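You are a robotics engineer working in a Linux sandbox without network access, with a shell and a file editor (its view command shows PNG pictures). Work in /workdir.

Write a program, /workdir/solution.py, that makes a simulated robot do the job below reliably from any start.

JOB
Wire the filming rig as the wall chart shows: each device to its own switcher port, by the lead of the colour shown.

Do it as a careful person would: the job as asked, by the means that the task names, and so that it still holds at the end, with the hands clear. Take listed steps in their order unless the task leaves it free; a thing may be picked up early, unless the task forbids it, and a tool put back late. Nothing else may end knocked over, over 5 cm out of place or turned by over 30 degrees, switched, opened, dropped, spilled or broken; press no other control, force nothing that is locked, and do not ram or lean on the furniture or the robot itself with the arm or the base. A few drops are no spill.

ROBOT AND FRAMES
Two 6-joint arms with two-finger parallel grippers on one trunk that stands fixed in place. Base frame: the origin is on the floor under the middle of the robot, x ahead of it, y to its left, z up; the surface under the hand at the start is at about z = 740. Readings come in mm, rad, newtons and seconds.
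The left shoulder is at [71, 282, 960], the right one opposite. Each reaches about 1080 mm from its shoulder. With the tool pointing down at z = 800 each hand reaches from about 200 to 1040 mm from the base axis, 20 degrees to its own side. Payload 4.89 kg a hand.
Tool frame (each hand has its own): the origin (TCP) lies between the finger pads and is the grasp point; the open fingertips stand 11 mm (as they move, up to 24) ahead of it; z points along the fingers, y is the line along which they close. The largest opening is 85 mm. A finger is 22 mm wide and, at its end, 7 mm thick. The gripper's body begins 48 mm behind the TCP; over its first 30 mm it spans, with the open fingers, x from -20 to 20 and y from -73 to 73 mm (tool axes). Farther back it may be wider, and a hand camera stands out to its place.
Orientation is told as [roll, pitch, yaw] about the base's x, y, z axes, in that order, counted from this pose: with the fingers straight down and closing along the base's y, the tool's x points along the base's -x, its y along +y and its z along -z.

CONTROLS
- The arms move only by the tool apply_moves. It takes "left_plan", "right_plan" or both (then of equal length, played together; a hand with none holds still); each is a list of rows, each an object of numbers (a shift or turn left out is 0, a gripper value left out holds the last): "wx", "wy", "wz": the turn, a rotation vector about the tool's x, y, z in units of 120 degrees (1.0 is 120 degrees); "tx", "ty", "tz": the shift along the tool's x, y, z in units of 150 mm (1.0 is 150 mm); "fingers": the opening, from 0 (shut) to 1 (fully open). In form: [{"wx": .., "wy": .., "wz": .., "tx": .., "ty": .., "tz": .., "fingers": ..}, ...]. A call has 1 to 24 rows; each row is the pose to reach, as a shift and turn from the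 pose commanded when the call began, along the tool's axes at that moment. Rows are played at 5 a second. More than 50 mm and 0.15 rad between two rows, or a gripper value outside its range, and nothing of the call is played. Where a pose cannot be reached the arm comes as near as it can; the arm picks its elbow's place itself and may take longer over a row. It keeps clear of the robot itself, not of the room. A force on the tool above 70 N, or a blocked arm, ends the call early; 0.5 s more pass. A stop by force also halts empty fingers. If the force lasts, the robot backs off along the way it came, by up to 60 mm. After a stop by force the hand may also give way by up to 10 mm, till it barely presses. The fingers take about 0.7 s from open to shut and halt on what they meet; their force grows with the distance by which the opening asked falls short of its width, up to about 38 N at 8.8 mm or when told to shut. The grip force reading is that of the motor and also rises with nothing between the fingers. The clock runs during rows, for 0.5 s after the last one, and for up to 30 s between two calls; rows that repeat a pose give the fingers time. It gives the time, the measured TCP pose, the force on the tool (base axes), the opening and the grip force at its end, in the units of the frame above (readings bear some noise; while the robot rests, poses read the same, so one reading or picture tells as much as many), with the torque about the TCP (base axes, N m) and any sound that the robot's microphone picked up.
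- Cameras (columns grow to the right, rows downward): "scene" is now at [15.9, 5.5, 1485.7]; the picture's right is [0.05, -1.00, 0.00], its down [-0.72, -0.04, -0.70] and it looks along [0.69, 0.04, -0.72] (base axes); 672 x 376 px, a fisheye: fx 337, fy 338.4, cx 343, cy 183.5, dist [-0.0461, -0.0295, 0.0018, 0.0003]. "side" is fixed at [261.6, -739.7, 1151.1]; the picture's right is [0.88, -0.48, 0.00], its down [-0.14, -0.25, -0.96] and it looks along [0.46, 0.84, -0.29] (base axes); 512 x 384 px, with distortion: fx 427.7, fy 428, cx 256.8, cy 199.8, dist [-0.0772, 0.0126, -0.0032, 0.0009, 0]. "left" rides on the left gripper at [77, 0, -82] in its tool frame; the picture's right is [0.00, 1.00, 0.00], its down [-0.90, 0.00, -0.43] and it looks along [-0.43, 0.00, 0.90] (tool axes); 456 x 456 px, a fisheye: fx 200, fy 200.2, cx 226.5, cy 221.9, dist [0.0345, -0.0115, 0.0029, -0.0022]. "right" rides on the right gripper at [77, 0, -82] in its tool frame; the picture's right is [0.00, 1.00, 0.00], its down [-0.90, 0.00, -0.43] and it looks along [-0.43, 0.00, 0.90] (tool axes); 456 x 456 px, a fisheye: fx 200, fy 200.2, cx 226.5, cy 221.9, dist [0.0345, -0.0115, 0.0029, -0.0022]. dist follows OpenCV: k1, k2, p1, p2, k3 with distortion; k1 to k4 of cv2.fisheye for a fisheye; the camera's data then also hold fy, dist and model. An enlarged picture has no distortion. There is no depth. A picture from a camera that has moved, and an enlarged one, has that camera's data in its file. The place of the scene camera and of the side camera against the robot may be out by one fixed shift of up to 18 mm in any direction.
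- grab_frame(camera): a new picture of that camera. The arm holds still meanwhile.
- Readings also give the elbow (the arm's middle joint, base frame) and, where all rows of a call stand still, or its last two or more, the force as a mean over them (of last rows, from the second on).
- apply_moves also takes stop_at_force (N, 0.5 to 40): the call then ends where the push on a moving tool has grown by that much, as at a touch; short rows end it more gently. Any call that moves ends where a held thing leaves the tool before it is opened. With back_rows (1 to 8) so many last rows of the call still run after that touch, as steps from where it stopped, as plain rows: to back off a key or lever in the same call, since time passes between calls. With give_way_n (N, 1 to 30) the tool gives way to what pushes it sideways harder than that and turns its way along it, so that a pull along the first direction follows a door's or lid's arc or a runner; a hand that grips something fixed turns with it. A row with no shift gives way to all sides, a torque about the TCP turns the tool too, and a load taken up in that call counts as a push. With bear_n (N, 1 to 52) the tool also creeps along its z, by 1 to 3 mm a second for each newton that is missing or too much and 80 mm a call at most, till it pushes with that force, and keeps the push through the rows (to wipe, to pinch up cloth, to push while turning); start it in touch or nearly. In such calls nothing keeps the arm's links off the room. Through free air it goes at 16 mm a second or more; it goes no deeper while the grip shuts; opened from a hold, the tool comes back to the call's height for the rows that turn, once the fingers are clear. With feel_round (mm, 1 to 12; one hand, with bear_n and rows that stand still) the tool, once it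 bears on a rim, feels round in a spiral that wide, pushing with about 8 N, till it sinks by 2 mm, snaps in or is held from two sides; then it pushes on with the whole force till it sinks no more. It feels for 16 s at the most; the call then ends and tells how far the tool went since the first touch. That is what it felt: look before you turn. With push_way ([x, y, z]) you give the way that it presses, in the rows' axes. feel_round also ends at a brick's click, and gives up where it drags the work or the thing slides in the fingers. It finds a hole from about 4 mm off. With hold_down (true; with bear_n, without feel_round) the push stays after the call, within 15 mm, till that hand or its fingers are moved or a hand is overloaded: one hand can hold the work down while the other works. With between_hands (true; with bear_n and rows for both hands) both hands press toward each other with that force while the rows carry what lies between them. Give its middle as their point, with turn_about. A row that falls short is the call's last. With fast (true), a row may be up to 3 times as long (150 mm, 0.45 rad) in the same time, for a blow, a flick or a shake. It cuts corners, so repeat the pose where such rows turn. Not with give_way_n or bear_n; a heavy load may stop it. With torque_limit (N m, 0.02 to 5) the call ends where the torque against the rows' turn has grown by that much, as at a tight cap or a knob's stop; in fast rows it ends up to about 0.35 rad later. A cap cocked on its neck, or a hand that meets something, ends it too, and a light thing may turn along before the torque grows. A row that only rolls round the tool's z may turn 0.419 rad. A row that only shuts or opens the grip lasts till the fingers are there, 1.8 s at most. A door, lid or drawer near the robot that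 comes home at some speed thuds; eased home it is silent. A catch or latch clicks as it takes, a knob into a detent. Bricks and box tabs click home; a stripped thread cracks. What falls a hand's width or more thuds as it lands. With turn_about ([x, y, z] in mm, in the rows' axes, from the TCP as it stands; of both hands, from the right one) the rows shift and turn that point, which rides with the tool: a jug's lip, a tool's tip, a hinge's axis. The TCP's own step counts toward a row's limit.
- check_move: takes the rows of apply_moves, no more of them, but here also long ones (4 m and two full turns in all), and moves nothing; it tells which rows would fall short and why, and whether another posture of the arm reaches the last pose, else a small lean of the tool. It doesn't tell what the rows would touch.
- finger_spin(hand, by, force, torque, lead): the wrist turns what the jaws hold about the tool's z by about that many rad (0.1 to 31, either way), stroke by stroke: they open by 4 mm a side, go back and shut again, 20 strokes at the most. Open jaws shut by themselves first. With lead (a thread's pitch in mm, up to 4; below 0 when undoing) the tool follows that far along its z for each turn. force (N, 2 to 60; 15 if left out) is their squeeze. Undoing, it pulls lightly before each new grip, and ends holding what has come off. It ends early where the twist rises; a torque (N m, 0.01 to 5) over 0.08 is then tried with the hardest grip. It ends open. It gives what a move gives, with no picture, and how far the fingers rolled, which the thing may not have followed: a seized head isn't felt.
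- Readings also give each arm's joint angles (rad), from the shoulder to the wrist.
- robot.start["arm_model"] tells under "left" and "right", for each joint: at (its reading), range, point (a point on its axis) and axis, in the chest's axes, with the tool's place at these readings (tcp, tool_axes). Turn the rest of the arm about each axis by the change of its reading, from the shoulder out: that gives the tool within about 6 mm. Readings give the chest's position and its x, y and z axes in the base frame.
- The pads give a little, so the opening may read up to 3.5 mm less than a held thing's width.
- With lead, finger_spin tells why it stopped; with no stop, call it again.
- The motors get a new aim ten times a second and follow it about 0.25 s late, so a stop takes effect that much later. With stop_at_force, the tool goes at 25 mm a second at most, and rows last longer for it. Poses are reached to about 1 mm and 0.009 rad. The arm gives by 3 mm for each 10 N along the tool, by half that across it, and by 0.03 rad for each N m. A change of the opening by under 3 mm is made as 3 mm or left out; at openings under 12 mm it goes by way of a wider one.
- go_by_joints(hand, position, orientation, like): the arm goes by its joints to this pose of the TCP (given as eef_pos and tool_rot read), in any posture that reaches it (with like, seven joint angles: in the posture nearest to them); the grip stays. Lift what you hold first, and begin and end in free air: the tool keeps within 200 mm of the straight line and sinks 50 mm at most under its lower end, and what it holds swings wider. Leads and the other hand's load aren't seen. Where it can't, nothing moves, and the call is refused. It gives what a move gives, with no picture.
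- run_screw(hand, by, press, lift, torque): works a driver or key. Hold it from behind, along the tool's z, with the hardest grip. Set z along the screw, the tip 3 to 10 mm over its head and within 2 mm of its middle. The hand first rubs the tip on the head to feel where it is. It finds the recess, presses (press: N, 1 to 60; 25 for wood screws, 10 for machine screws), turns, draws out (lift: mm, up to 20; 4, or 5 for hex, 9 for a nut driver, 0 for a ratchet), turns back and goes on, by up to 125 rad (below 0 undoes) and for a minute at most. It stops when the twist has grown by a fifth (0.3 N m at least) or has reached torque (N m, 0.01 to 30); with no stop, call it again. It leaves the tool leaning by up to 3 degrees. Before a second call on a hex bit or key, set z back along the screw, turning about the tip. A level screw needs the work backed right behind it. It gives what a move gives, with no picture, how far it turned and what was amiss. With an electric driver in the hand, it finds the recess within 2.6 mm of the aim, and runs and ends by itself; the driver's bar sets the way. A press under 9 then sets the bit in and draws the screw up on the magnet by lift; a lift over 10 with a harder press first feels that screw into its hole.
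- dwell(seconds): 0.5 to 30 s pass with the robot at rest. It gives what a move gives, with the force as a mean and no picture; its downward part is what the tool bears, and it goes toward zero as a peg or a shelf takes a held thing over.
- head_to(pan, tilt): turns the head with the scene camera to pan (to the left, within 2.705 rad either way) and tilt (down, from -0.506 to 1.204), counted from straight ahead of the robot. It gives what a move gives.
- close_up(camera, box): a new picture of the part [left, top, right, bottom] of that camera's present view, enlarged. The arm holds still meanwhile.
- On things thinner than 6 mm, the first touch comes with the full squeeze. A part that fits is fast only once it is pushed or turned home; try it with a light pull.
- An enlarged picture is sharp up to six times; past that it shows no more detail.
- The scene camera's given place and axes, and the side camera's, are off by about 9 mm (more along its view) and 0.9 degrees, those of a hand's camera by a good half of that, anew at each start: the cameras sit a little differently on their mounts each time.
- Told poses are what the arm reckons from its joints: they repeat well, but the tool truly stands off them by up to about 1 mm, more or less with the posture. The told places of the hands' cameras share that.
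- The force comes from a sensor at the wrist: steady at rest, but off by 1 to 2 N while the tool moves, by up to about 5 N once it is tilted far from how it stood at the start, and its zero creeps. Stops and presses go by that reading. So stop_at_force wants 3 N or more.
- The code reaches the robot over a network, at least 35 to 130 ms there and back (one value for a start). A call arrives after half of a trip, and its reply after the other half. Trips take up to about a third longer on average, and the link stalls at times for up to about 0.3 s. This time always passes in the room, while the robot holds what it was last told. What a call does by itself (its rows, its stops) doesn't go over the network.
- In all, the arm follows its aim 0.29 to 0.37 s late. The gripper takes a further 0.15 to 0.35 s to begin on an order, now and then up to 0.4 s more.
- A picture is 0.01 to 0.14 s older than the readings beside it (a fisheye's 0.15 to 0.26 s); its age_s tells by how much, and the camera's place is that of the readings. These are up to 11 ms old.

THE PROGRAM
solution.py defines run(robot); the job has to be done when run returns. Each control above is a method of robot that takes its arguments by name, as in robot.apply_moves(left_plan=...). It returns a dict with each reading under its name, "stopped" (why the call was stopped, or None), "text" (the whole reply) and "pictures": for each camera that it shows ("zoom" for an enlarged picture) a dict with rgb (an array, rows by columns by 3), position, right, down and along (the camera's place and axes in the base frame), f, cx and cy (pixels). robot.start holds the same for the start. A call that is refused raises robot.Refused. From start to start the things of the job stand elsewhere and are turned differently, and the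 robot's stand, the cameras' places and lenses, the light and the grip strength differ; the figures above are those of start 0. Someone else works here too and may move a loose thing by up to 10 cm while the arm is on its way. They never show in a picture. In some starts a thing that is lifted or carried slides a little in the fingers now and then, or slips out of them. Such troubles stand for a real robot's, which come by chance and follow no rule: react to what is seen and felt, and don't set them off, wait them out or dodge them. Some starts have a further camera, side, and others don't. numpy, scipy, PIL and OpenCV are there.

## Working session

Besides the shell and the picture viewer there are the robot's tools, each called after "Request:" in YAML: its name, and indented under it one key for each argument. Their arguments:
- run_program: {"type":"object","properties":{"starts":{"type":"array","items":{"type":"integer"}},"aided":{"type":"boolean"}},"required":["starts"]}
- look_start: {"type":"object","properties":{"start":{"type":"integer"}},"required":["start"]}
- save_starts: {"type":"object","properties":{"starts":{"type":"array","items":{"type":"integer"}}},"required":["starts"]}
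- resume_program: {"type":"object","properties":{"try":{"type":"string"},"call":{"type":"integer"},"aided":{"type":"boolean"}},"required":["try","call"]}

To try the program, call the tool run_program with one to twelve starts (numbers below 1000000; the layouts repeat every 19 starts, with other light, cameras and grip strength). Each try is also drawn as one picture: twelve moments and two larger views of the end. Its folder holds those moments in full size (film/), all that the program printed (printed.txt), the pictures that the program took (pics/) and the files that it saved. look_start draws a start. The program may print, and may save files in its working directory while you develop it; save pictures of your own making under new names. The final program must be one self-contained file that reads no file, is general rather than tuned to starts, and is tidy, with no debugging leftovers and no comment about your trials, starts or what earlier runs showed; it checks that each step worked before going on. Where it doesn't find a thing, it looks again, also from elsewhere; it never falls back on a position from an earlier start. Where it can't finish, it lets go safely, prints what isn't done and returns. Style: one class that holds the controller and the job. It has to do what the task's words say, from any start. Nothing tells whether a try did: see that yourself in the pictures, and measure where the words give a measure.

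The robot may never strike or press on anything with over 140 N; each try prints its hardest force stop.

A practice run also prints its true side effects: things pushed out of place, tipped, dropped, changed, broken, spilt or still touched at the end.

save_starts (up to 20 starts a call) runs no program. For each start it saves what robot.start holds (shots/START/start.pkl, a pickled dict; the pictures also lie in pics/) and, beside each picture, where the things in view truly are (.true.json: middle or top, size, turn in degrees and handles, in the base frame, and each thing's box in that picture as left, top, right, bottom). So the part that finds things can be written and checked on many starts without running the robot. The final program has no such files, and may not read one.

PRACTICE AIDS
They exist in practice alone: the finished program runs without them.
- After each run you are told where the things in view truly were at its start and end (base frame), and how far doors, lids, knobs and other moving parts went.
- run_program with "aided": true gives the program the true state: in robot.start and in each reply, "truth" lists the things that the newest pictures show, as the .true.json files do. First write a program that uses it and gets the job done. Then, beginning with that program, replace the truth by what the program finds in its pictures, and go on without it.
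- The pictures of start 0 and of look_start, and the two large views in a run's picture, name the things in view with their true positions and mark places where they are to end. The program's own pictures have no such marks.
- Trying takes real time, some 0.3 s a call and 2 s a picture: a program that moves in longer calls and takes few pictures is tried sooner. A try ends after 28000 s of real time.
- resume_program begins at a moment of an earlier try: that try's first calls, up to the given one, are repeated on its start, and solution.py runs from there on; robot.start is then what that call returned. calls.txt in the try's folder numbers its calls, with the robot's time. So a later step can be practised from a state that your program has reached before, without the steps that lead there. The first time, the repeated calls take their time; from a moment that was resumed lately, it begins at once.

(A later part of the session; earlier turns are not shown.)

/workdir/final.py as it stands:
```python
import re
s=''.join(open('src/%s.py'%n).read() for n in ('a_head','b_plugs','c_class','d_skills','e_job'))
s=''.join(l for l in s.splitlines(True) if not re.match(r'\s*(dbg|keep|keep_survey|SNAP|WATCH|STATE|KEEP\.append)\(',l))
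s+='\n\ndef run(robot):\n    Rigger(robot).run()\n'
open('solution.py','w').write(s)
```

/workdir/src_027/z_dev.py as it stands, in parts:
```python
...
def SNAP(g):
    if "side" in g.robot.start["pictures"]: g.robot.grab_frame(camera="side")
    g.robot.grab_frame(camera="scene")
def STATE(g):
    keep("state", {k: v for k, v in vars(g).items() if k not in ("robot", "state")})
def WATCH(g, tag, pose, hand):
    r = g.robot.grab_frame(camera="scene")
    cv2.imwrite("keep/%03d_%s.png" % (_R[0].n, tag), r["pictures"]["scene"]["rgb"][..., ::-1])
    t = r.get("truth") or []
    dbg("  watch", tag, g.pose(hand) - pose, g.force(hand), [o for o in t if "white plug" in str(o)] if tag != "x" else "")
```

View /workdir/runs/027_start81/film.png

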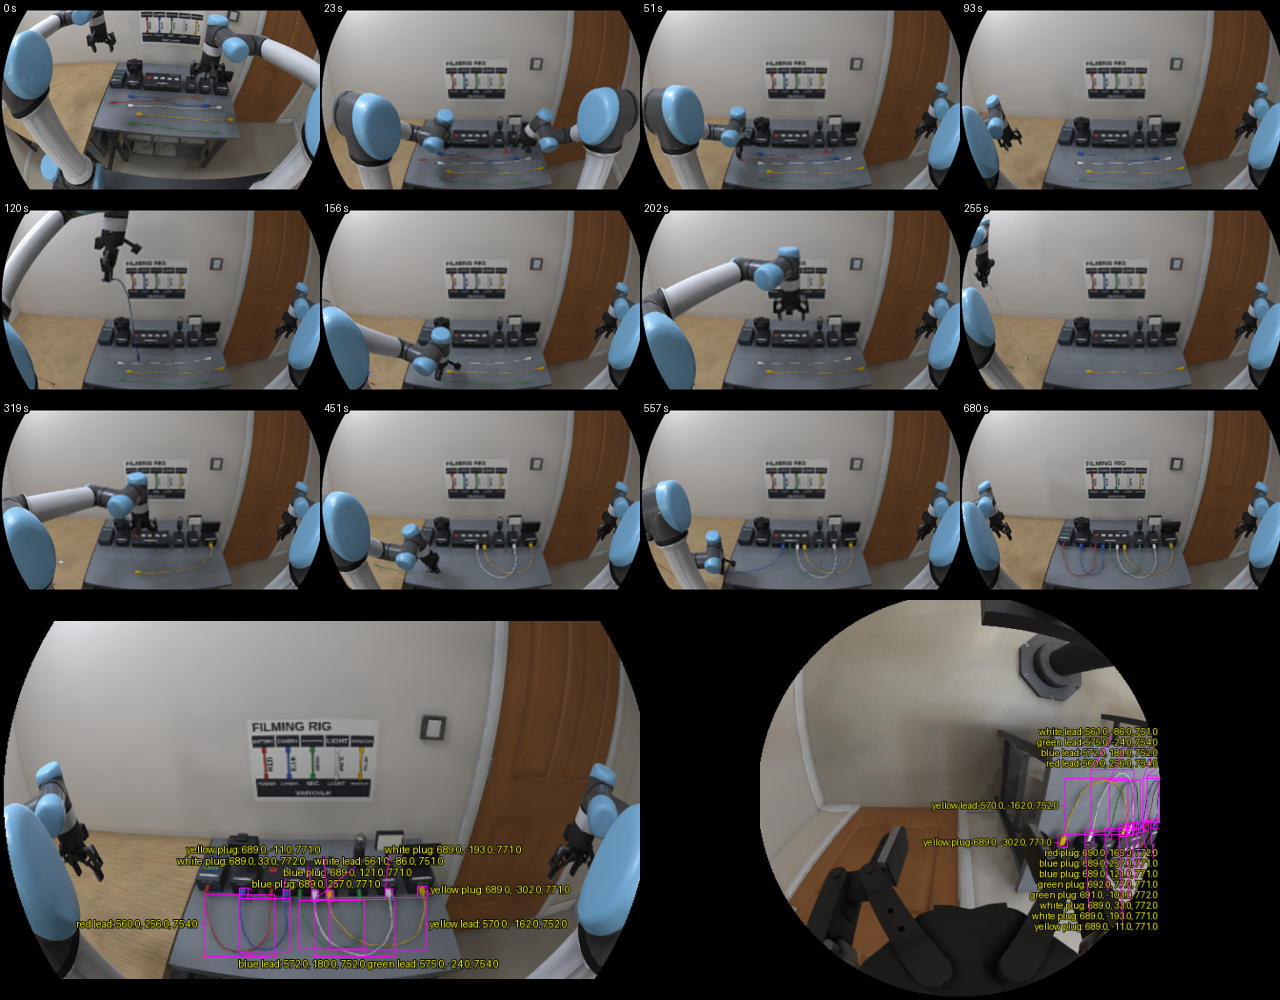

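```bash
cd /workdir && rm -rf src_027 && cp -r src src_027 && python final.py && python - <<'E'
import ast, re, builtins
src = open('solution.py').read()
tree = ast.parse(src)
print('lines', src.count('\n'), 'long', [i+1 for i,l in enumerate(src.splitlines()) if len(l) > 120])
print('leftovers', re.findall(r'\b(dbg|keep\w*|KEEP|SNAP|WATCH|STATE|pickle|open\(|truth|imwrite)\b', src))
loads = {n.id for n in ast.walk(tree) if isinstance(n, ast.Name) and isinstance(n.ctx, ast.Load)}
attrs = {n.attr for n in ast.walk(tree) if isinstance(n, ast.Attribute)}
top = set()
for n in tree.body:
    if isinstance(n, (ast.FunctionDef, ast.ClassDef)): top.add(n.name)
    elif isinstance(n, ast.Assign): top |= {t.id for x in n.targets for t in ast.walk(x) if isinstance(t, ast.Name)}
    elif isinstance(n, (ast.Import, ast.ImportFrom)): top |= {(a.asname or a.name) for a in n.names}
print('unused top', top - loads)
cls = [n for n in tree.body if isinstance(n, ast.ClassDef) and n.name == 'Rigger'][0]
print('unused methods', {m.name for m in cls.body if isinstance(m, ast.FunctionDef)} - attrs)
stores = {n.id for n in ast.walk(tree) if isinstance(n, ast.Name) and isinstance(n.ctx, ast.Store)} | {a.arg for a in ast.walk(tree) if isinstance(a, ast.arg)} | {n.name for n in ast.walk(tree) if isinstance(n, (ast.FunctionDef, ast.ExceptHandler))}
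print('undefined', loads - stores - top - set(dir(builtins)))
for f in ast.walk(tree):
    if isinstance(f, ast.FunctionDef):
        s = {n.id for n in ast.walk(f) if isinstance(n, ast.Name) and isinstance(n.ctx, ast.Store)} | {a.arg for a in f.args.args}
        l = {n.id for n in ast.walk(f) if isinstance(n, ast.Name) and isinstance(n.ctx, ast.Load)}
        if s - l - {'_', 'self'}: print('unused local', f.name, s - l - {'_', 'self'})
E
grep -n "#" solution.py; tail -32 solution.py
```

```text
lines 1169 long []
leftovers []
unused top {'run'}
unused methods {'__init__'}
undefined set()
22:# A colour's hue, how far it may stray, and its least saturation.
25:# A connector: whether it is round, its port's rim (width, height), its plug's width and tip length.
51:# A picture without distortion; the columns of axes are its right, down and along.
54:# The leads seen from above: a mask for each colour over a level grid of points, and the camera's place.
56:# The middle of a plug's body and the direction in which its tip points.
58:# A way to grip a plug: how far behind its middle, its width there, the fingers' play, and whether it lies free.
60:# How a hand holds a plug: the TCP's offset from it, the tool's lean and twist against it, the table's height
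61:# as felt, whether the plug sits squarely enough to be plugged in, whether it stood on edge, and its roll.
514:    # Readings and moves
583:    # Pictures
622:    # Getting to know the rig
717:    # Finding plugs
795:    # Handling plugs
906:        # A swinging plug would miss its lane, or catch in the gap between the tables.
909:        # Where the wrist allows it, turning the hand makes up the quarter turn that lands the hanging plug flat.
917:    # Plugging in
944:                # One view cannot tell height from depth; the port's height is the surer of the two.
1012:    # The job
                if not self.is_home(colour, self.ports[colour][end]):
                    self.seated.remove((colour, end))
            except Setback as setback:
                self.recover(setback)

    def do_job(self):
        colours = self.find_rig()
        self.survey_ports(colours)
        order = colours[::-1]
        self.lanes = dict(zip(order, LANES))
        left_over = self.clear_bench(order)
        for _ in range(3):
            for colour in sorted(order, key=lambda name: name not in left_over):
                self.wire(colour, -280 if colour in left_over else LANE_START)
            self.check_ports()
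            if len(self.seated) == 2 * len(colours):
                break

    def run(self):
        try:
            self.do_job()
        except Setback as setback:
            self.recover(setback)
        for hand in HANDS:
            with suppress(Setback):
                self.travel(hand, self.rest_pose(hand))
        undone = [colour for colour in COLOURS if not {(colour, 0), (colour, 1)} <= self.seated]
        print("Not wired: " + ", ".join(undone) + "." if undone else "All leads are wired.")


def run(robot):
    Rigger(robot).run()
```

Request:
run_program:
  starts: [85,86,87,88,89,90,91,92,93,94,95,96]

```text
start 85: the program ran to its end; ended at 786 s after 524 calls; force stops 0; side effects: none; picture: runs/028_start85/film.png
truly, at the start (base frame, mm): red lead middle [699.0, 12.0, 748.0]; red plug middle [630.0, 259.0, 746.0], turned 21.0 degrees; red plug middle [716.0, -247.0, 746.0], turned -174.0 degrees; blue lead middle [709.0, 203.0, 743.0]; blue plug middle [699.0, 430.0, 746.0], turned 3.0 degrees; blue plug middle [720.0, -25.0, 746.0], turned -177.0 degrees; green lead middle [580.0, 161.0, 743.0]; green plug middle [598.0, 390.0, 746.0], turned -5.0 degrees; green plug middle [561.0, -68.0, 746.0], turned 175.0 degrees; white lead middle [611.0, -7.0, 743.0]; white plug middle [611.0, 256.0, 746.0], turned 2.0 degrees; white plug middle [609.0, -269.0, 746.0], turned 180.0 degrees; yellow lead middle [667.0, 100.0, 743.0]; yellow plug middle [655.0, 362.0, 746.0], turned 5.0 degrees; yellow plug middle [674.0, -162.0, 746.0], turned -178.0 degrees
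truly, at the end (base frame, mm): red lead middle [609.0, 317.0, 752.0]; red plug middle [739.0, 428.0, 772.0], turned -90.0 degrees; red plug middle [739.0, 216.0, 772.0], turned -91.0 degrees; blue lead middle [622.0, 230.0, 752.0]; blue plug middle [739.0, 308.0, 772.0], turned -90.0 degrees; blue plug middle [739.0, 171.0, 771.0], turned -90.0 degrees; green lead middle [626.0, 27.0, 754.0]; green plug middle [742.0, 128.0, 772.0], turned -90.0 degrees; green plug middle [742.0, -53.0, 772.0], turned -90.0 degrees; white lead middle [611.0, -36.0, 751.0]; white plug middle [739.0, 83.0, 771.0], turned -90.0 degrees; white plug middle [739.0, -143.0, 771.0], turned -90.0 degrees; yellow lead middle [620.0, -111.0, 750.0]; yellow plug middle [739.0, 39.0, 771.0], turned -90.0 degrees; yellow plug middle [739.0, -252.0, 771.0], turned -91.0 degrees
All leads are wired.

start 86: the program ran to its end; ended at 744 s after 475 calls; force stops 0; side effects: none; picture: runs/028_start86/film.png
truly, at the start (base frame, mm): red lead middle [579.0, 79.0, 743.0]; red plug middle [597.0, 341.0, 746.0], turned -4.0 degrees; red plug middle [561.0, -183.0, 746.0], turned 176.0 degrees; blue lead middle [678.0, 66.0, 743.0]; blue plug middle [690.0, 292.0, 746.0], turned -2.0 degrees; blue plug middle [663.0, -161.0, 746.0], turned 177.0 degrees; green lead middle [504.0, -32.0, 743.0]; green plug middle [493.0, 197.0, 746.0], turned 3.0 degrees; green plug middle [515.0, -262.0, 746.0], turned -177.0 degrees; white lead middle [679.0, -102.0, 743.0]; white plug middle [677.0, 161.0, 746.0], turned 0.0 degrees; white plug middle [679.0, -364.0, 746.0], turned 180.0 degrees; yellow lead middle [551.0, -54.0, 743.0]; yellow plug middle [551.0, 208.0, 746.0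], turned 0.0 degrees; yellow plug middle [550.0, -317.0, 746.0], turned 180.0 degrees
truly, at the end (base frame, mm): red lead middle [610.0, 209.0, 753.0]; red plug middle [740.0, 328.0, 772.0], turned -90.0 degrees; red plug middle [739.0, 115.0, 772.0], turned -90.0 degrees; blue lead middle [623.0, 130.0, 752.0]; blue plug middle [739.0, 208.0, 771.0], turned -90.0 degrees; blue plug middle [739.0, 71.0, 772.0], turned -90.0 degrees; green lead middle [626.0, -72.0, 755.0]; green plug middle [742.0, 28.0, 772.0], turned -90.0 degrees; green plug middle [742.0, -153.0, 772.0], turned -90.0 degrees; white lead middle [611.0, -137.0, 751.0]; white plug middle [739.0, -16.0, 772.0], turned -90.0 degrees; white plug middle [739.0, -242.0, 771.0], turned -90.0 degrees; yellow lead middle [620.0, -211.0, 752.0]; yellow plug middle [739.0, -60.0, 771.0], turned -90.0 degrees; yellow plug middle [739.0, -352.0, 771.0], turned -90.0 degrees
All leads are wired.

start 87: the program ran to its end; ended at 869 s after 558 calls; force stops 0; side effects: none; picture: runs/028_start87/film.png
truly, at the start (base frame, mm): red lead middle [669.0, -38.0, 743.0]; red plug middle [725.0, 217.0, 746.0], turned -4.0 degrees; red plug middle [614.0, -292.0, 746.0], turned 180.0 degrees; blue lead middle [704.0, -113.0, 744.0]; blue plug middle [687.0, 113.0, 746.0], turned 8.0 degrees; blue plug middle [712.0, -340.0, 746.0], turned -179.0 degrees; green lead middle [549.0, -34.0, 743.0]; green plug middle [566.0, 195.0, 746.0], turned -4.0 degrees; green plug middle [533.0, -264.0, 746.0], turned 176.0 degrees; white lead middle [769.0, -28.0, 743.0]; white plug middle [780.0, 235.0, 746.0], turned -2.0 degrees; white plug middle [758.0, -290.0, 746.0], turned 178.0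 degrees; yellow lead middle [669.0, -176.0, 743.0]; yellow plug middle [604.0, 74.0, 746.0], turned 4.0 degrees; yellow plug middle [687.0, -433.0, 746.0], turned 172.0 degrees
truly, at the end (base frame, mm): red lead middle [660.0, 106.0, 752.0]; red plug middle [789.0, 227.0, 771.0], turned -92.0 degrees; red plug middle [790.0, 15.0, 772.0], turned -90.0 degrees; blue lead middle [673.0, 30.0, 752.0]; blue plug middle [789.0, 107.0, 772.0], turned -90.0 degrees; blue plug middle [789.0, -29.0, 771.0], turned -90.0 degrees; green lead middle [675.0, -174.0, 755.0]; green plug middle [792.0, -73.0, 772.0], turned -92.0 degrees; green plug middle [792.0, -253.0, 772.0], turned -89.0 degrees; white lead middle [660.0, -237.0, 751.0]; white plug middle [788.0, -117.0, 772.0], turned -89.0 degrees; white plug middle [789.0, -343.0, 771.0], turned -90.0 degrees; yellow lead middle [670.0, -311.0, 750.0]; yellow plug middle [789.0, -160.0, 771.0], turned -90.0 degrees; yellow plug middle [789.0, -452.0, 771.0], turned -91.0 degrees
All leads are wired.

start 88: the program ran to its end; ended at 717 s after 472 calls; force stops 0; side effects: none; picture: runs/028_start88/film.png
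truly, at the start (base frame, mm): red lead middle [711.0, -28.0, 743.0]; red plug middle [696.0, 234.0, 746.0], turned 3.0 degrees; red plug middle [726.0, -291.0, 746.0], turned -177.0 degrees; blue lead middle [674.0, -112.0, 743.0]; blue plug middle [684.0, 115.0, 746.0], turned -3.0 degrees; blue plug middle [663.0, -340.0, 746.0], turned 177.0 degrees; green lead middle [503.0, -43.0, 743.0]; green plug middle [503.0, 187.0, 746.0], turned 0.0 degrees; green plug middle [502.0, -273.0, 746.0], turned 180.0 degrees; white lead middle [625.0, -41.0, 743.0]; white plug middle [628.0, 221.0, 746.0], turned -1.0 degrees; white plug middle [621.0, -304.0, 746.0], turned 179.0 degrees; yellow lead middle [551.0, -50.0, 743.0]; yellow plug middle [546.0, 213.0, 746.0], turned 1.0 degrees; yellow plug middle [555.0, -312.0, 746.0], turned -179.0 degrees
truly, at the end (base frame, mm): red lead middle [610.0, 208.0, 753.0]; red plug middle [740.0, 327.0, 771.0], turned -92.0 degrees; red plug middle [740.0, 115.0, 772.0], turned -90.0 degrees; blue lead middle [622.0, 130.0, 752.0]; blue plug middle [739.0, 207.0, 771.0], turned -90.0 degrees; blue plug middle [738.0, 71.0, 771.0], turned -90.0 degrees; green lead middle [626.0, -74.0, 755.0]; green plug middle [742.0, 27.0, 772.0], turned -91.0 degrees; green plug middle [742.0, -153.0, 772.0], turned -90.0 degrees; white lead middle [611.0, -137.0, 751.0]; white plug middle [739.0, -17.0, 771.0], turned -89.0 degrees; white plug middle [739.0, -243.0, 771.0], turned -90.0 degrees; yellow lead middle [619.0, -212.0, 752.0]; yellow plug middle [739.0, -61.0, 771.0], turned -89.0 degrees; yellow plug middle [739.0, -353.0, 771.0], turned -90.0 degrees
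All leads are wired.

start 89: the program ran to its end; ended at 773 s after 516 calls; force stops 0; side effects: none; picture: runs/028_start89/film.png
truly, at the start (base frame, mm): red lead middle [562.0, 73.0, 743.0]; red plug middle [550.0, 335.0, 746.0], turned 2.0 degrees; red plug middle [573.0, -190.0, 746.0], turned -177.0 degrees; blue lead middle [695.0, 31.0, 743.0]; blue plug middle [680.0, 258.0, 746.0], turned 4.0 degrees; blue plug middle [709.0, -196.0, 746.0], turned -176.0 degrees; green lead middle [501.0, -80.0, 743.0]; green plug middle [503.0, 150.0, 746.0], turned -1.0 degrees; green plug middle [499.0, -310.0, 746.0], turned 179.0 degrees; white lead middle [618.0, -14.0, 743.0]; white plug middle [617.0, 249.0, 746.0], turned 0.0 degrees; white plug middle [620.0, -276.0, 746.0], turned -180.0 degrees; yellow lead middle [545.0, -112.0, 743.0]; yellow plug middle [556.0, 151.0, 748.0], turned -4.0 degrees; yellow plug middle [534.0, -374.0, 746.0], turned 178.0 degrees
truly, at the end (base frame, mm): red lead middle [610.0, 209.0, 754.0]; red plug middle [740.0, 328.0, 773.0], turned -89.0 degrees; red plug middle [740.0, 116.0, 772.0], turned -90.0 degrees; blue lead middle [623.0, 131.0, 753.0]; blue plug middle [739.0, 208.0, 772.0], turned -90.0 degrees; blue plug middle [739.0, 71.0, 772.0], turned -90.0 degrees; green lead middle [626.0, -74.0, 755.0]; green plug middle [742.0, 28.0, 772.0], turned -89.0 degrees; green plug middle [742.0, -152.0, 772.0], turned -90.0 degrees; white lead middle [611.0, -137.0, 751.0]; white plug middle [739.0, -16.0, 771.0], turned -90.0 degrees; white plug middle [739.0, -242.0, 771.0], turned -90.0 degrees; yellow lead middle [620.0, -209.0, 750.0]; yellow plug middle [739.0, -60.0, 771.0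], turned -90.0 degrees; yellow plug middle [739.0, -352.0, 771.0], turned -91.0 degrees
All leads are wired.

start 90: the program ran to its end; ended at 706 s after 471 calls; force stops 0; side effects: none; picture: runs/028_start90/film.png
truly, at the start (base frame, mm): red lead middle [715.0, -1.0, 743.0]; red plug middle [743.0, 250.0, 746.0], turned 13.0 degrees; red plug middle [690.0, -257.0, 746.0], turned 174.0 degrees; blue lead middle [723.0, 132.0, 745.0]; blue plug middle [672.0, 352.0, 746.0], turned 13.0 degrees; blue plug middle [760.0, -93.0, 746.0], turned -171.0 degrees; green lead middle [528.0, 127.0, 743.0]; green plug middle [529.0, 357.0, 746.0], turned 0.0 degrees; green plug middle [527.0, -103.0, 746.0], turned 180.0 degrees; white lead middle [695.0, 83.0, 743.0]; white plug middle [717.0, 344.0, 746.0], turned 1.0 degrees; white plug middle [674.0, -179.0, 746.0], turned 175.0 degrees; yellow lead middle [578.0, -57.0, 743.0]; yellow plug middle [606.0, 204.0, 746.0], turned -6.0 degrees; yellow plug middle [550.0, -318.0, 746.0], turned 174.0 degrees
truly, at the end (base frame, mm): red lead middle [660.0, 257.0, 753.0]; red plug middle [790.0, 377.0, 772.0], turned -90.0 degrees; red plug middle [790.0, 165.0, 772.0], turned -90.0 degrees; blue lead middle [672.0, 180.0, 752.0]; blue plug middle [789.0, 257.0, 772.0], turned -90.0 degrees; blue plug middle [788.0, 121.0, 771.0], turned -90.0 degrees; green lead middle [676.0, -24.0, 754.0]; green plug middle [792.0, 77.0, 771.0], turned -91.0 degrees; green plug middle [792.0, -103.0, 772.0], turned -90.0 degrees; white lead middle [661.0, -87.0, 751.0]; white plug middle [789.0, 33.0, 772.0], turned -90.0 degrees; white plug middle [789.0, -192.0, 771.0], turned -90.0 degrees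; yellow lead middle [670.0, -161.0, 752.0]; yellow plug middle [789.0, -10.0, 771.0], turned -90.0 degrees; yellow plug middle [789.0, -302.0, 771.0], turned -90.0 degrees
All leads are wired.

start 91: the program ran to its end; ended at 748 s after 507 calls; force stops 0; side effects: none; picture: runs/028_start91/film.png
truly, at the start (base frame, mm): red lead middle [590.0, 85.0, 743.0]; red plug middle [582.0, 348.0, 746.0], turned 2.0 degrees; red plug middle [598.0, -178.0, 746.0], turned -178.0 degrees; blue lead middle [665.0, 54.0, 743.0]; blue plug middle [659.0, 281.0, 748.0], turned 1.0 degrees; blue plug middle [673.0, -173.0, 746.0], turned -178.0 degrees; green lead middle [513.0, 71.0, 743.0]; green plug middle [515.0, 301.0, 746.0], turned 0.0 degrees; green plug middle [511.0, -159.0, 746.0], turned 180.0 degrees; white lead middle [676.0, 112.0, 743.0]; white plug middle [628.0, 370.0, 746.0], turned 11.0 degrees; white plug middle [723.0, -147.0, 746.0], turned -170.0 degrees; yellow lead middle [556.0, -20.0, 743.0]; yellow plug middle [549.0, 242.0, 746.0], turned 2.0 degrees; yellow plug middle [563.0, -283.0, 746.0], turned -178.0 degrees
truly, at the end (base frame, mm): red lead middle [610.0, 258.0, 753.0]; red plug middle [739.0, 378.0, 772.0], turned -90.0 degrees; red plug middle [740.0, 166.0, 772.0], turned -90.0 degrees; blue lead middle [623.0, 179.0, 752.0]; blue plug middle [739.0, 258.0, 772.0], turned -90.0 degrees; blue plug middle [739.0, 121.0, 771.0], turned -90.0 degrees; green lead middle [625.0, -25.0, 756.0]; green plug middle [742.0, 78.0, 772.0], turned -91.0 degrees; green plug middle [742.0, -103.0, 772.0], turned -90.0 degrees; white lead middle [611.0, -87.0, 751.0]; white plug middle [739.0, 33.0, 771.0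], turned -89.0 degrees; white plug middle [739.0, -193.0, 772.0], turned -90.0 degrees; yellow lead middle [619.0, -161.0, 752.0]; yellow plug middle [739.0, -10.0, 771.0], turned -90.0 degrees; yellow plug middle [738.0, -302.0, 771.0], turned -91.0 degrees
Setback: a plug slipped out of the fingers.
Setback: a plug did not go home.
All leads are wired.

start 92: the program ran to its end; ended at 858 s after 543 calls; force stops 0; side effects: none; picture: runs/028_start92/film.png
truly, at the start (base frame, mm): red lead middle [714.0, -23.0, 744.0]; red plug middle [697.0, 239.0, 746.0], turned 6.0 degrees; red plug middle [741.0, -284.0, 746.0], turned -177.0 degrees; blue lead middle [790.0, -60.0, 743.0]; blue plug middle [800.0, 168.0, 746.0], turned -3.0 degrees; blue plug middle [779.0, -287.0, 746.0], turned 177.0 degrees; green lead middle [628.0, -121.0, 744.0]; green plug middle [632.0, 103.0, 746.0], turned 15.0 degrees; green plug middle [614.0, -347.0, 746.0], turned -178.0 degrees; white lead middle [715.0, -102.0, 743.0]; white plug middle [722.0, 146.0, 746.0], turned 19.0 degrees; white plug middle [715.0, -353.0, 746.0], turned -165.0 degrees; yellow lead middle [616.0, -21.0, 743.0]; yellow plug middle [586.0, 239.0, 746.0], turned 8.0 degrees; yellow plug middle [649.0, -281.0, 746.0], turned -175.0 degrees
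truly, at the end (base frame, mm): red lead middle [710.0, 157.0, 753.0]; red plug middle [839.0, 277.0, 771.0], turned -92.0 degrees; red plug middle [840.0, 65.0, 772.0], turned -90.0 degrees; blue lead middle [723.0, 80.0, 752.0]; blue plug middle [839.0, 157.0, 772.0], turned -90.0 degrees; blue plug middle [839.0, 21.0, 771.0], turned -90.0 degrees; green lead middle [725.0, -125.0, 756.0]; green plug middle [842.0, -23.0, 772.0], turned -91.0 degrees; green plug middle [842.0, -203.0, 772.0], turned -89.0 degrees; white lead middle [711.0, -187.0, 751.0]; white plug middle [839.0, -67.0, 772.0], turned -89.0 degrees; white plug middle [839.0, -292.0, 771.0], turned -90.0 degrees; yellow lead middle [721.0, -261.0, 751.0]; yellow plug middle [839.0, -110.0, 772.0], turned -90.0 degrees; yellow plug middle [839.0, -402.0, 771.0], turned -90.0 degrees
All leads are wired.

start 93: the program ran to its end; ended at 844 s after 547 calls; force stops 0; side effects: none; picture: runs/028_start93/film.png
truly, at the start (base frame, mm): red lead middle [552.0, -30.0, 743.0]; red plug middle [527.0, 231.0, 746.0], turned 6.0 degrees; red plug middle [578.0, -292.0, 746.0], turned -171.0 degrees; blue lead middle [699.0, 18.0, 743.0]; blue plug middle [724.0, 244.0, 746.0], turned -7.0 degrees; blue plug middle [672.0, -208.0, 746.0], turned 173.0 degrees; green lead middle [485.0, -135.0, 743.0]; green plug middle [489.0, 95.0, 746.0], turned -1.0 degrees; green plug middle [482.0, -365.0, 746.0], turned 179.0 degrees; white lead middle [726.0, -141.0, 743.0]; white plug middle [744.0, 121.0, 746.0], turned -7.0 degrees; white plug middle [724.0, -403.0, 746.0], turned -180.0 degrees; yellow lead middle [577.0, -129.0, 743.0]; yellow plug middle [559.0, 133.0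, 746.0], turned 4.0 degrees; yellow plug middle [594.0, -391.0, 746.0], turned -176.0 degrees
truly, at the end (base frame, mm): red lead middle [610.0, 160.0, 753.0]; red plug middle [740.0, 278.0, 772.0], turned -90.0 degrees; red plug middle [740.0, 66.0, 772.0], turned -90.0 degrees; blue lead middle [623.0, 81.0, 753.0]; blue plug middle [739.0, 158.0, 772.0], turned -90.0 degrees; blue plug middle [739.0, 22.0, 772.0], turned -90.0 degrees; green lead middle [625.0, -122.0, 755.0]; green plug middle [742.0, -22.0, 772.0], turned -90.0 degrees; green plug middle [742.0, -202.0, 772.0], turned -90.0 degrees; white lead middle [611.0, -186.0, 751.0]; white plug middle [739.0, -66.0, 772.0], turned -90.0 degrees; white plug middle [739.0, -292.0, 771.0], turned -90.0 degrees; yellow lead middle [621.0, -261.0, 751.0]; yellow plug middle [739.0, -110.0, 772.0], turned -90.0 degrees; yellow plug middle [740.0, -402.0, 772.0], turned -90.0 degrees
All leads are wired.

start 94: the program ran to its end; ended at 751 s after 497 calls; force stops 0; side effects: none; picture: runs/028_start94/film.png
truly, at the start (base frame, mm): red lead middle [645.0, 67.0, 745.0]; red plug middle [648.0, 329.0, 746.0], turned -1.0 degrees; red plug middle [660.0, -194.0, 746.0], turned -177.0 degrees; blue lead middle [775.0, -62.0, 743.0]; blue plug middle [807.0, 163.0, 746.0], turned -8.0 degrees; blue plug middle [742.0, -287.0, 746.0], turned 172.0 degrees; green lead middle [659.0, 41.0, 743.0]; green plug middle [710.0, 263.0, 746.0], turned -10.0 degrees; green plug middle [604.0, -181.0, 746.0], turned 168.0 degrees; white lead middle [708.0, -67.0, 743.0]; white plug middle [714.0, 196.0, 746.0], turned -1.0 degrees; white plug middle [701.0, -329.0, 746.0], turned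 179.0 degrees; yellow lead middle [642.0, -62.0, 744.0]; yellow plug middle [637.0, 197.0, 746.0], turned 1.0 degrees; yellow plug middle [653.0, -320.0, 746.0], turned -169.0 degrees
truly, at the end (base frame, mm): red lead middle [710.0, 210.0, 753.0]; red plug middle [840.0, 328.0, 772.0], turned -90.0 degrees; red plug middle [840.0, 116.0, 772.0], turned -90.0 degrees; blue lead middle [722.0, 131.0, 752.0]; blue plug middle [839.0, 208.0, 771.0], turned -90.0 degrees; blue plug middle [839.0, 71.0, 771.0], turned -89.0 degrees; green lead middle [725.0, -68.0, 754.0]; green plug middle [842.0, 28.0, 772.0], turned -90.0 degrees; green plug middle [841.0, -152.0, 772.0], turned -90.0 degrees; white lead middle [711.0, -136.0, 752.0]; white plug middle [839.0, -16.0, 771.0], turned -90.0 degrees; white plug middle [839.0, -242.0, 771.0], turned -90.0 degrees; yellow lead middle [720.0, -209.0, 752.0]; yellow plug middle [839.0, -60.0, 771.0], turned -90.0 degrees; yellow plug middle [839.0, -352.0, 771.0], turned -91.0 degrees
All leads are wired.

start 95: the program ran to its end; ended at 700 s after 472 calls; force stops 0; side effects: none; picture: runs/028_start95/film.png
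truly, at the start (base frame, mm): red lead middle [691.0, 108.0, 745.0]; red plug middle [628.0, 363.0, 746.0], turned 11.0 degrees; red plug middle [743.0, -149.0, 746.0], turned -176.0 degrees; blue lead middle [720.0, 137.0, 743.0]; blue plug middle [704.0, 363.0, 746.0], turned 0.0 degrees; blue plug middle [754.0, -88.0, 746.0], turned -176.0 degrees; green lead middle [537.0, 45.0, 743.0]; green plug middle [528.0, 275.0, 746.0], turned 2.0 degrees; green plug middle [546.0, -185.0, 746.0], turned -178.0 degrees; white lead middle [713.0, -65.0, 743.0]; white plug middle [690.0, 197.0, 746.0], turned 5.0 degrees; white plug middle [747.0, -325.0, 746.0], turned -172.0 degrees; yellow lead middle [723.0, 22.0, 744.0]; yellow plug middle [747.0, 271.0, 746.0], turned 14.0 degrees; yellow plug middle [689.0, -225.0, 746.0], turned -165.0 degrees
truly, at the end (base frame, mm): red lead middle [659.0, 256.0, 753.0]; red plug middle [789.0, 377.0, 772.0], turned -90.0 degrees; red plug middle [790.0, 165.0, 772.0], turned -90.0 degrees; blue lead middle [673.0, 179.0, 752.0]; blue plug middle [789.0, 257.0, 771.0], turned -90.0 degrees; blue plug middle [789.0, 121.0, 771.0], turned -89.0 degrees; green lead middle [676.0, -24.0, 755.0]; green plug middle [792.0, 77.0, 772.0], turned -90.0 degrees; green plug middle [792.0, -103.0, 772.0], turned -90.0 degrees; white lead middle [661.0, -89.0, 751.0]; white plug middle [789.0, 33.0, 771.0], turned -90.0 degrees; white plug middle [789.0, -193.0, 771.0], turned -89.0 degrees; yellow lead middle [670.0, -161.0, 752.0]; yellow plug middle [789.0, -10.0, 772.0], turned -90.0 degrees; yellow plug middle [789.0, -302.0, 771.0], turned -90.0 degrees
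All leads are wired.

start 96: the program ran to its end; ended at 847 s after 553 calls; force stops 0; side effects: none; picture: runs/028_start96/film.png
truly, at the start (base frame, mm): red lead middle [695.0, 9.0, 744.0]; red plug middle [729.0, 266.0, 746.0], turned -11.0 degrees; red plug middle [658.0, -246.0, 746.0], turned -176.0 degrees; blue lead middle [786.0, -14.0, 743.0]; blue plug middle [752.0, 211.0, 746.0], turned 8.0 degrees; blue plug middle [824.0, -238.0, 748.0], turned -168.0 degrees; green lead middle [594.0, 36.0, 743.0]; green plug middle [585.0, 266.0, 746.0], turned 2.0 degrees; green plug middle [603.0, -193.0, 746.0], turned -178.0 degrees; white lead middle [820.0, -86.0, 743.0]; white plug middle [823.0, 177.0, 746.0], turned -1.0 degrees; white plug middle [817.0, -348.0, 746.0], turned 179.0 degrees; yellow lead middle [672.0, -137.0, 743.0]; yellow plug middle [648.0, 125.0, 746.0], turned 5.0 degrees; yellow plug middle [697.0, -398.0, 746.0], turned -175.0 degrees
truly, at the end (base frame, mm): red lead middle [710.0, 156.0, 754.0]; red plug middle [839.0, 278.0, 772.0], turned -90.0 degrees; red plug middle [840.0, 66.0, 772.0], turned -90.0 degrees; blue lead middle [722.0, 79.0, 753.0]; blue plug middle [839.0, 158.0, 772.0], turned -90.0 degrees; blue plug middle [838.0, 21.0, 771.0], turned -88.0 degrees; green lead middle [725.0, -124.0, 755.0]; green plug middle [842.0, -22.0, 772.0], turned -90.0 degrees; green plug middle [842.0, -203.0, 772.0], turned -90.0 degrees; white lead middle [711.0, -187.0, 752.0]; white plug middle [839.0, -66.0, 772.0], turned -90.0 degrees; white plug middle [839.0, -292.0, 772.0], turned -90.0 degrees; yellow lead middle [721.0, -261.0, 751.0]; yellow plug middle [839.0, -110.0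, 772.0], turned -90.0 degrees; yellow plug middle [839.0, -402.0, 772.0], turned -90.0 degrees
All leads are wired.
```

```bash
cd /workdir && cp solution.py /tmp/tested.py && python final.py && cmp solution.py /tmp/tested.py && echo "solution.py is the clean build" && ls runs/028_start91 && cat runs/028_start91/printed.txt && grep -c "" runs/028_start*/printed.txt && grep -il "thud\|crack\|knock" runs/028_start*/*.txt; for f in runs/028_start91/solution.py; do [ -f $f ] && cmp $f solution.py && echo same as run; done
```

```text
solution.py is the clean build
calls.txt
film
film.png
pics
printed.txt
solution.py
Setback: a plug slipped out of the fingers.
Setback: a plug did not go home.
All leads are wired.
runs/028_start85/printed.txt:1
runs/028_start86/printed.txt:1
runs/028_start87/printed.txt:1
runs/028_start88/printed.txt:1
runs/028_start89/printed.txt:1
runs/028_start90/printed.txt:1
runs/028_start91/printed.txt:3
runs/028_start92/printed.txt:1
runs/028_start93/printed.txt:1
runs/028_start94/printed.txt:1
runs/028_start95/printed.txt:1
runs/028_start96/printed.txt:1
same as run
```

View /workdir/runs/028_start91/film.png

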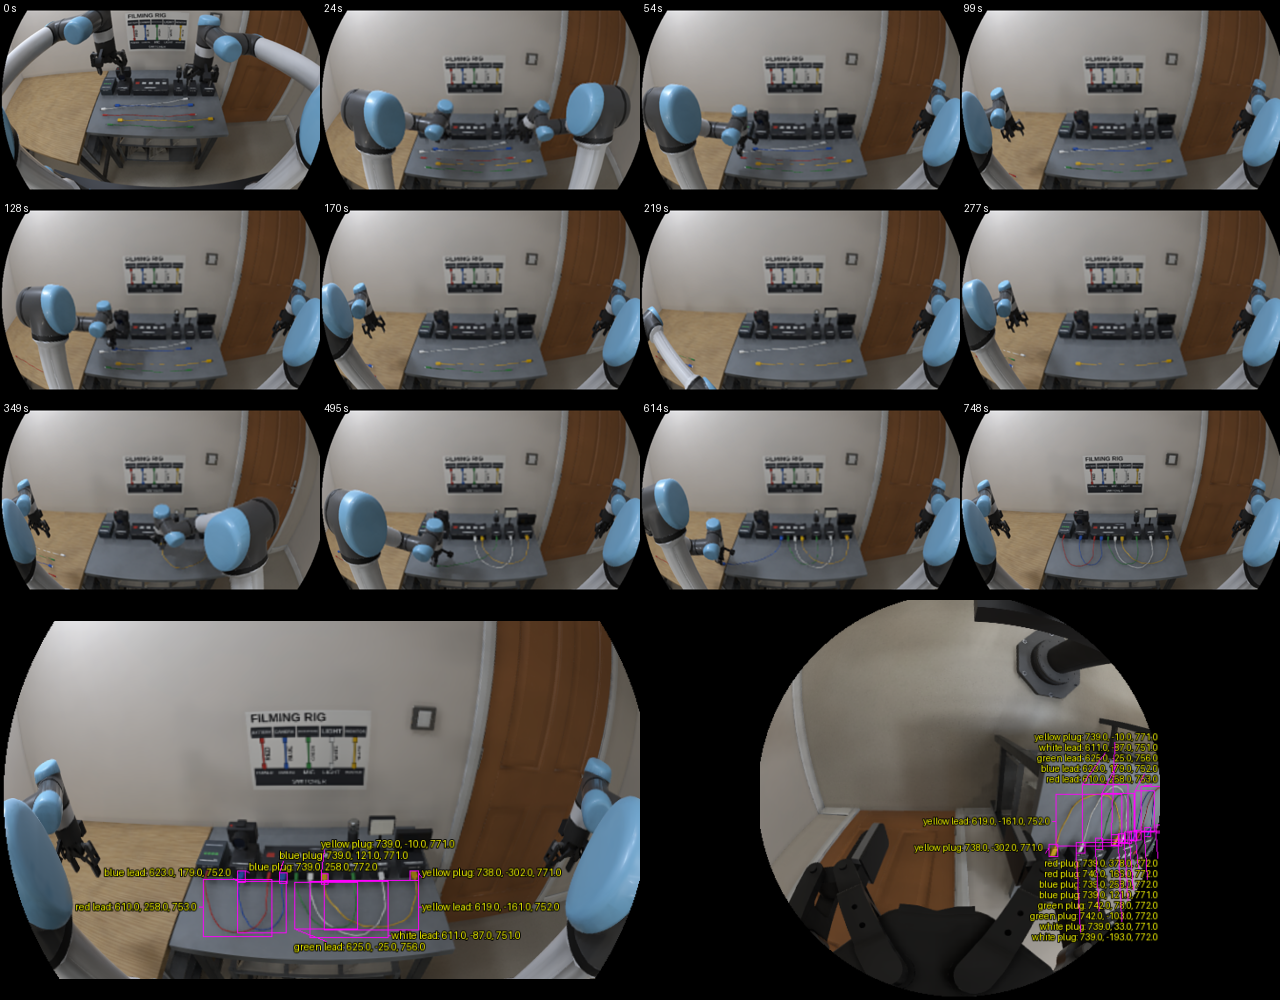

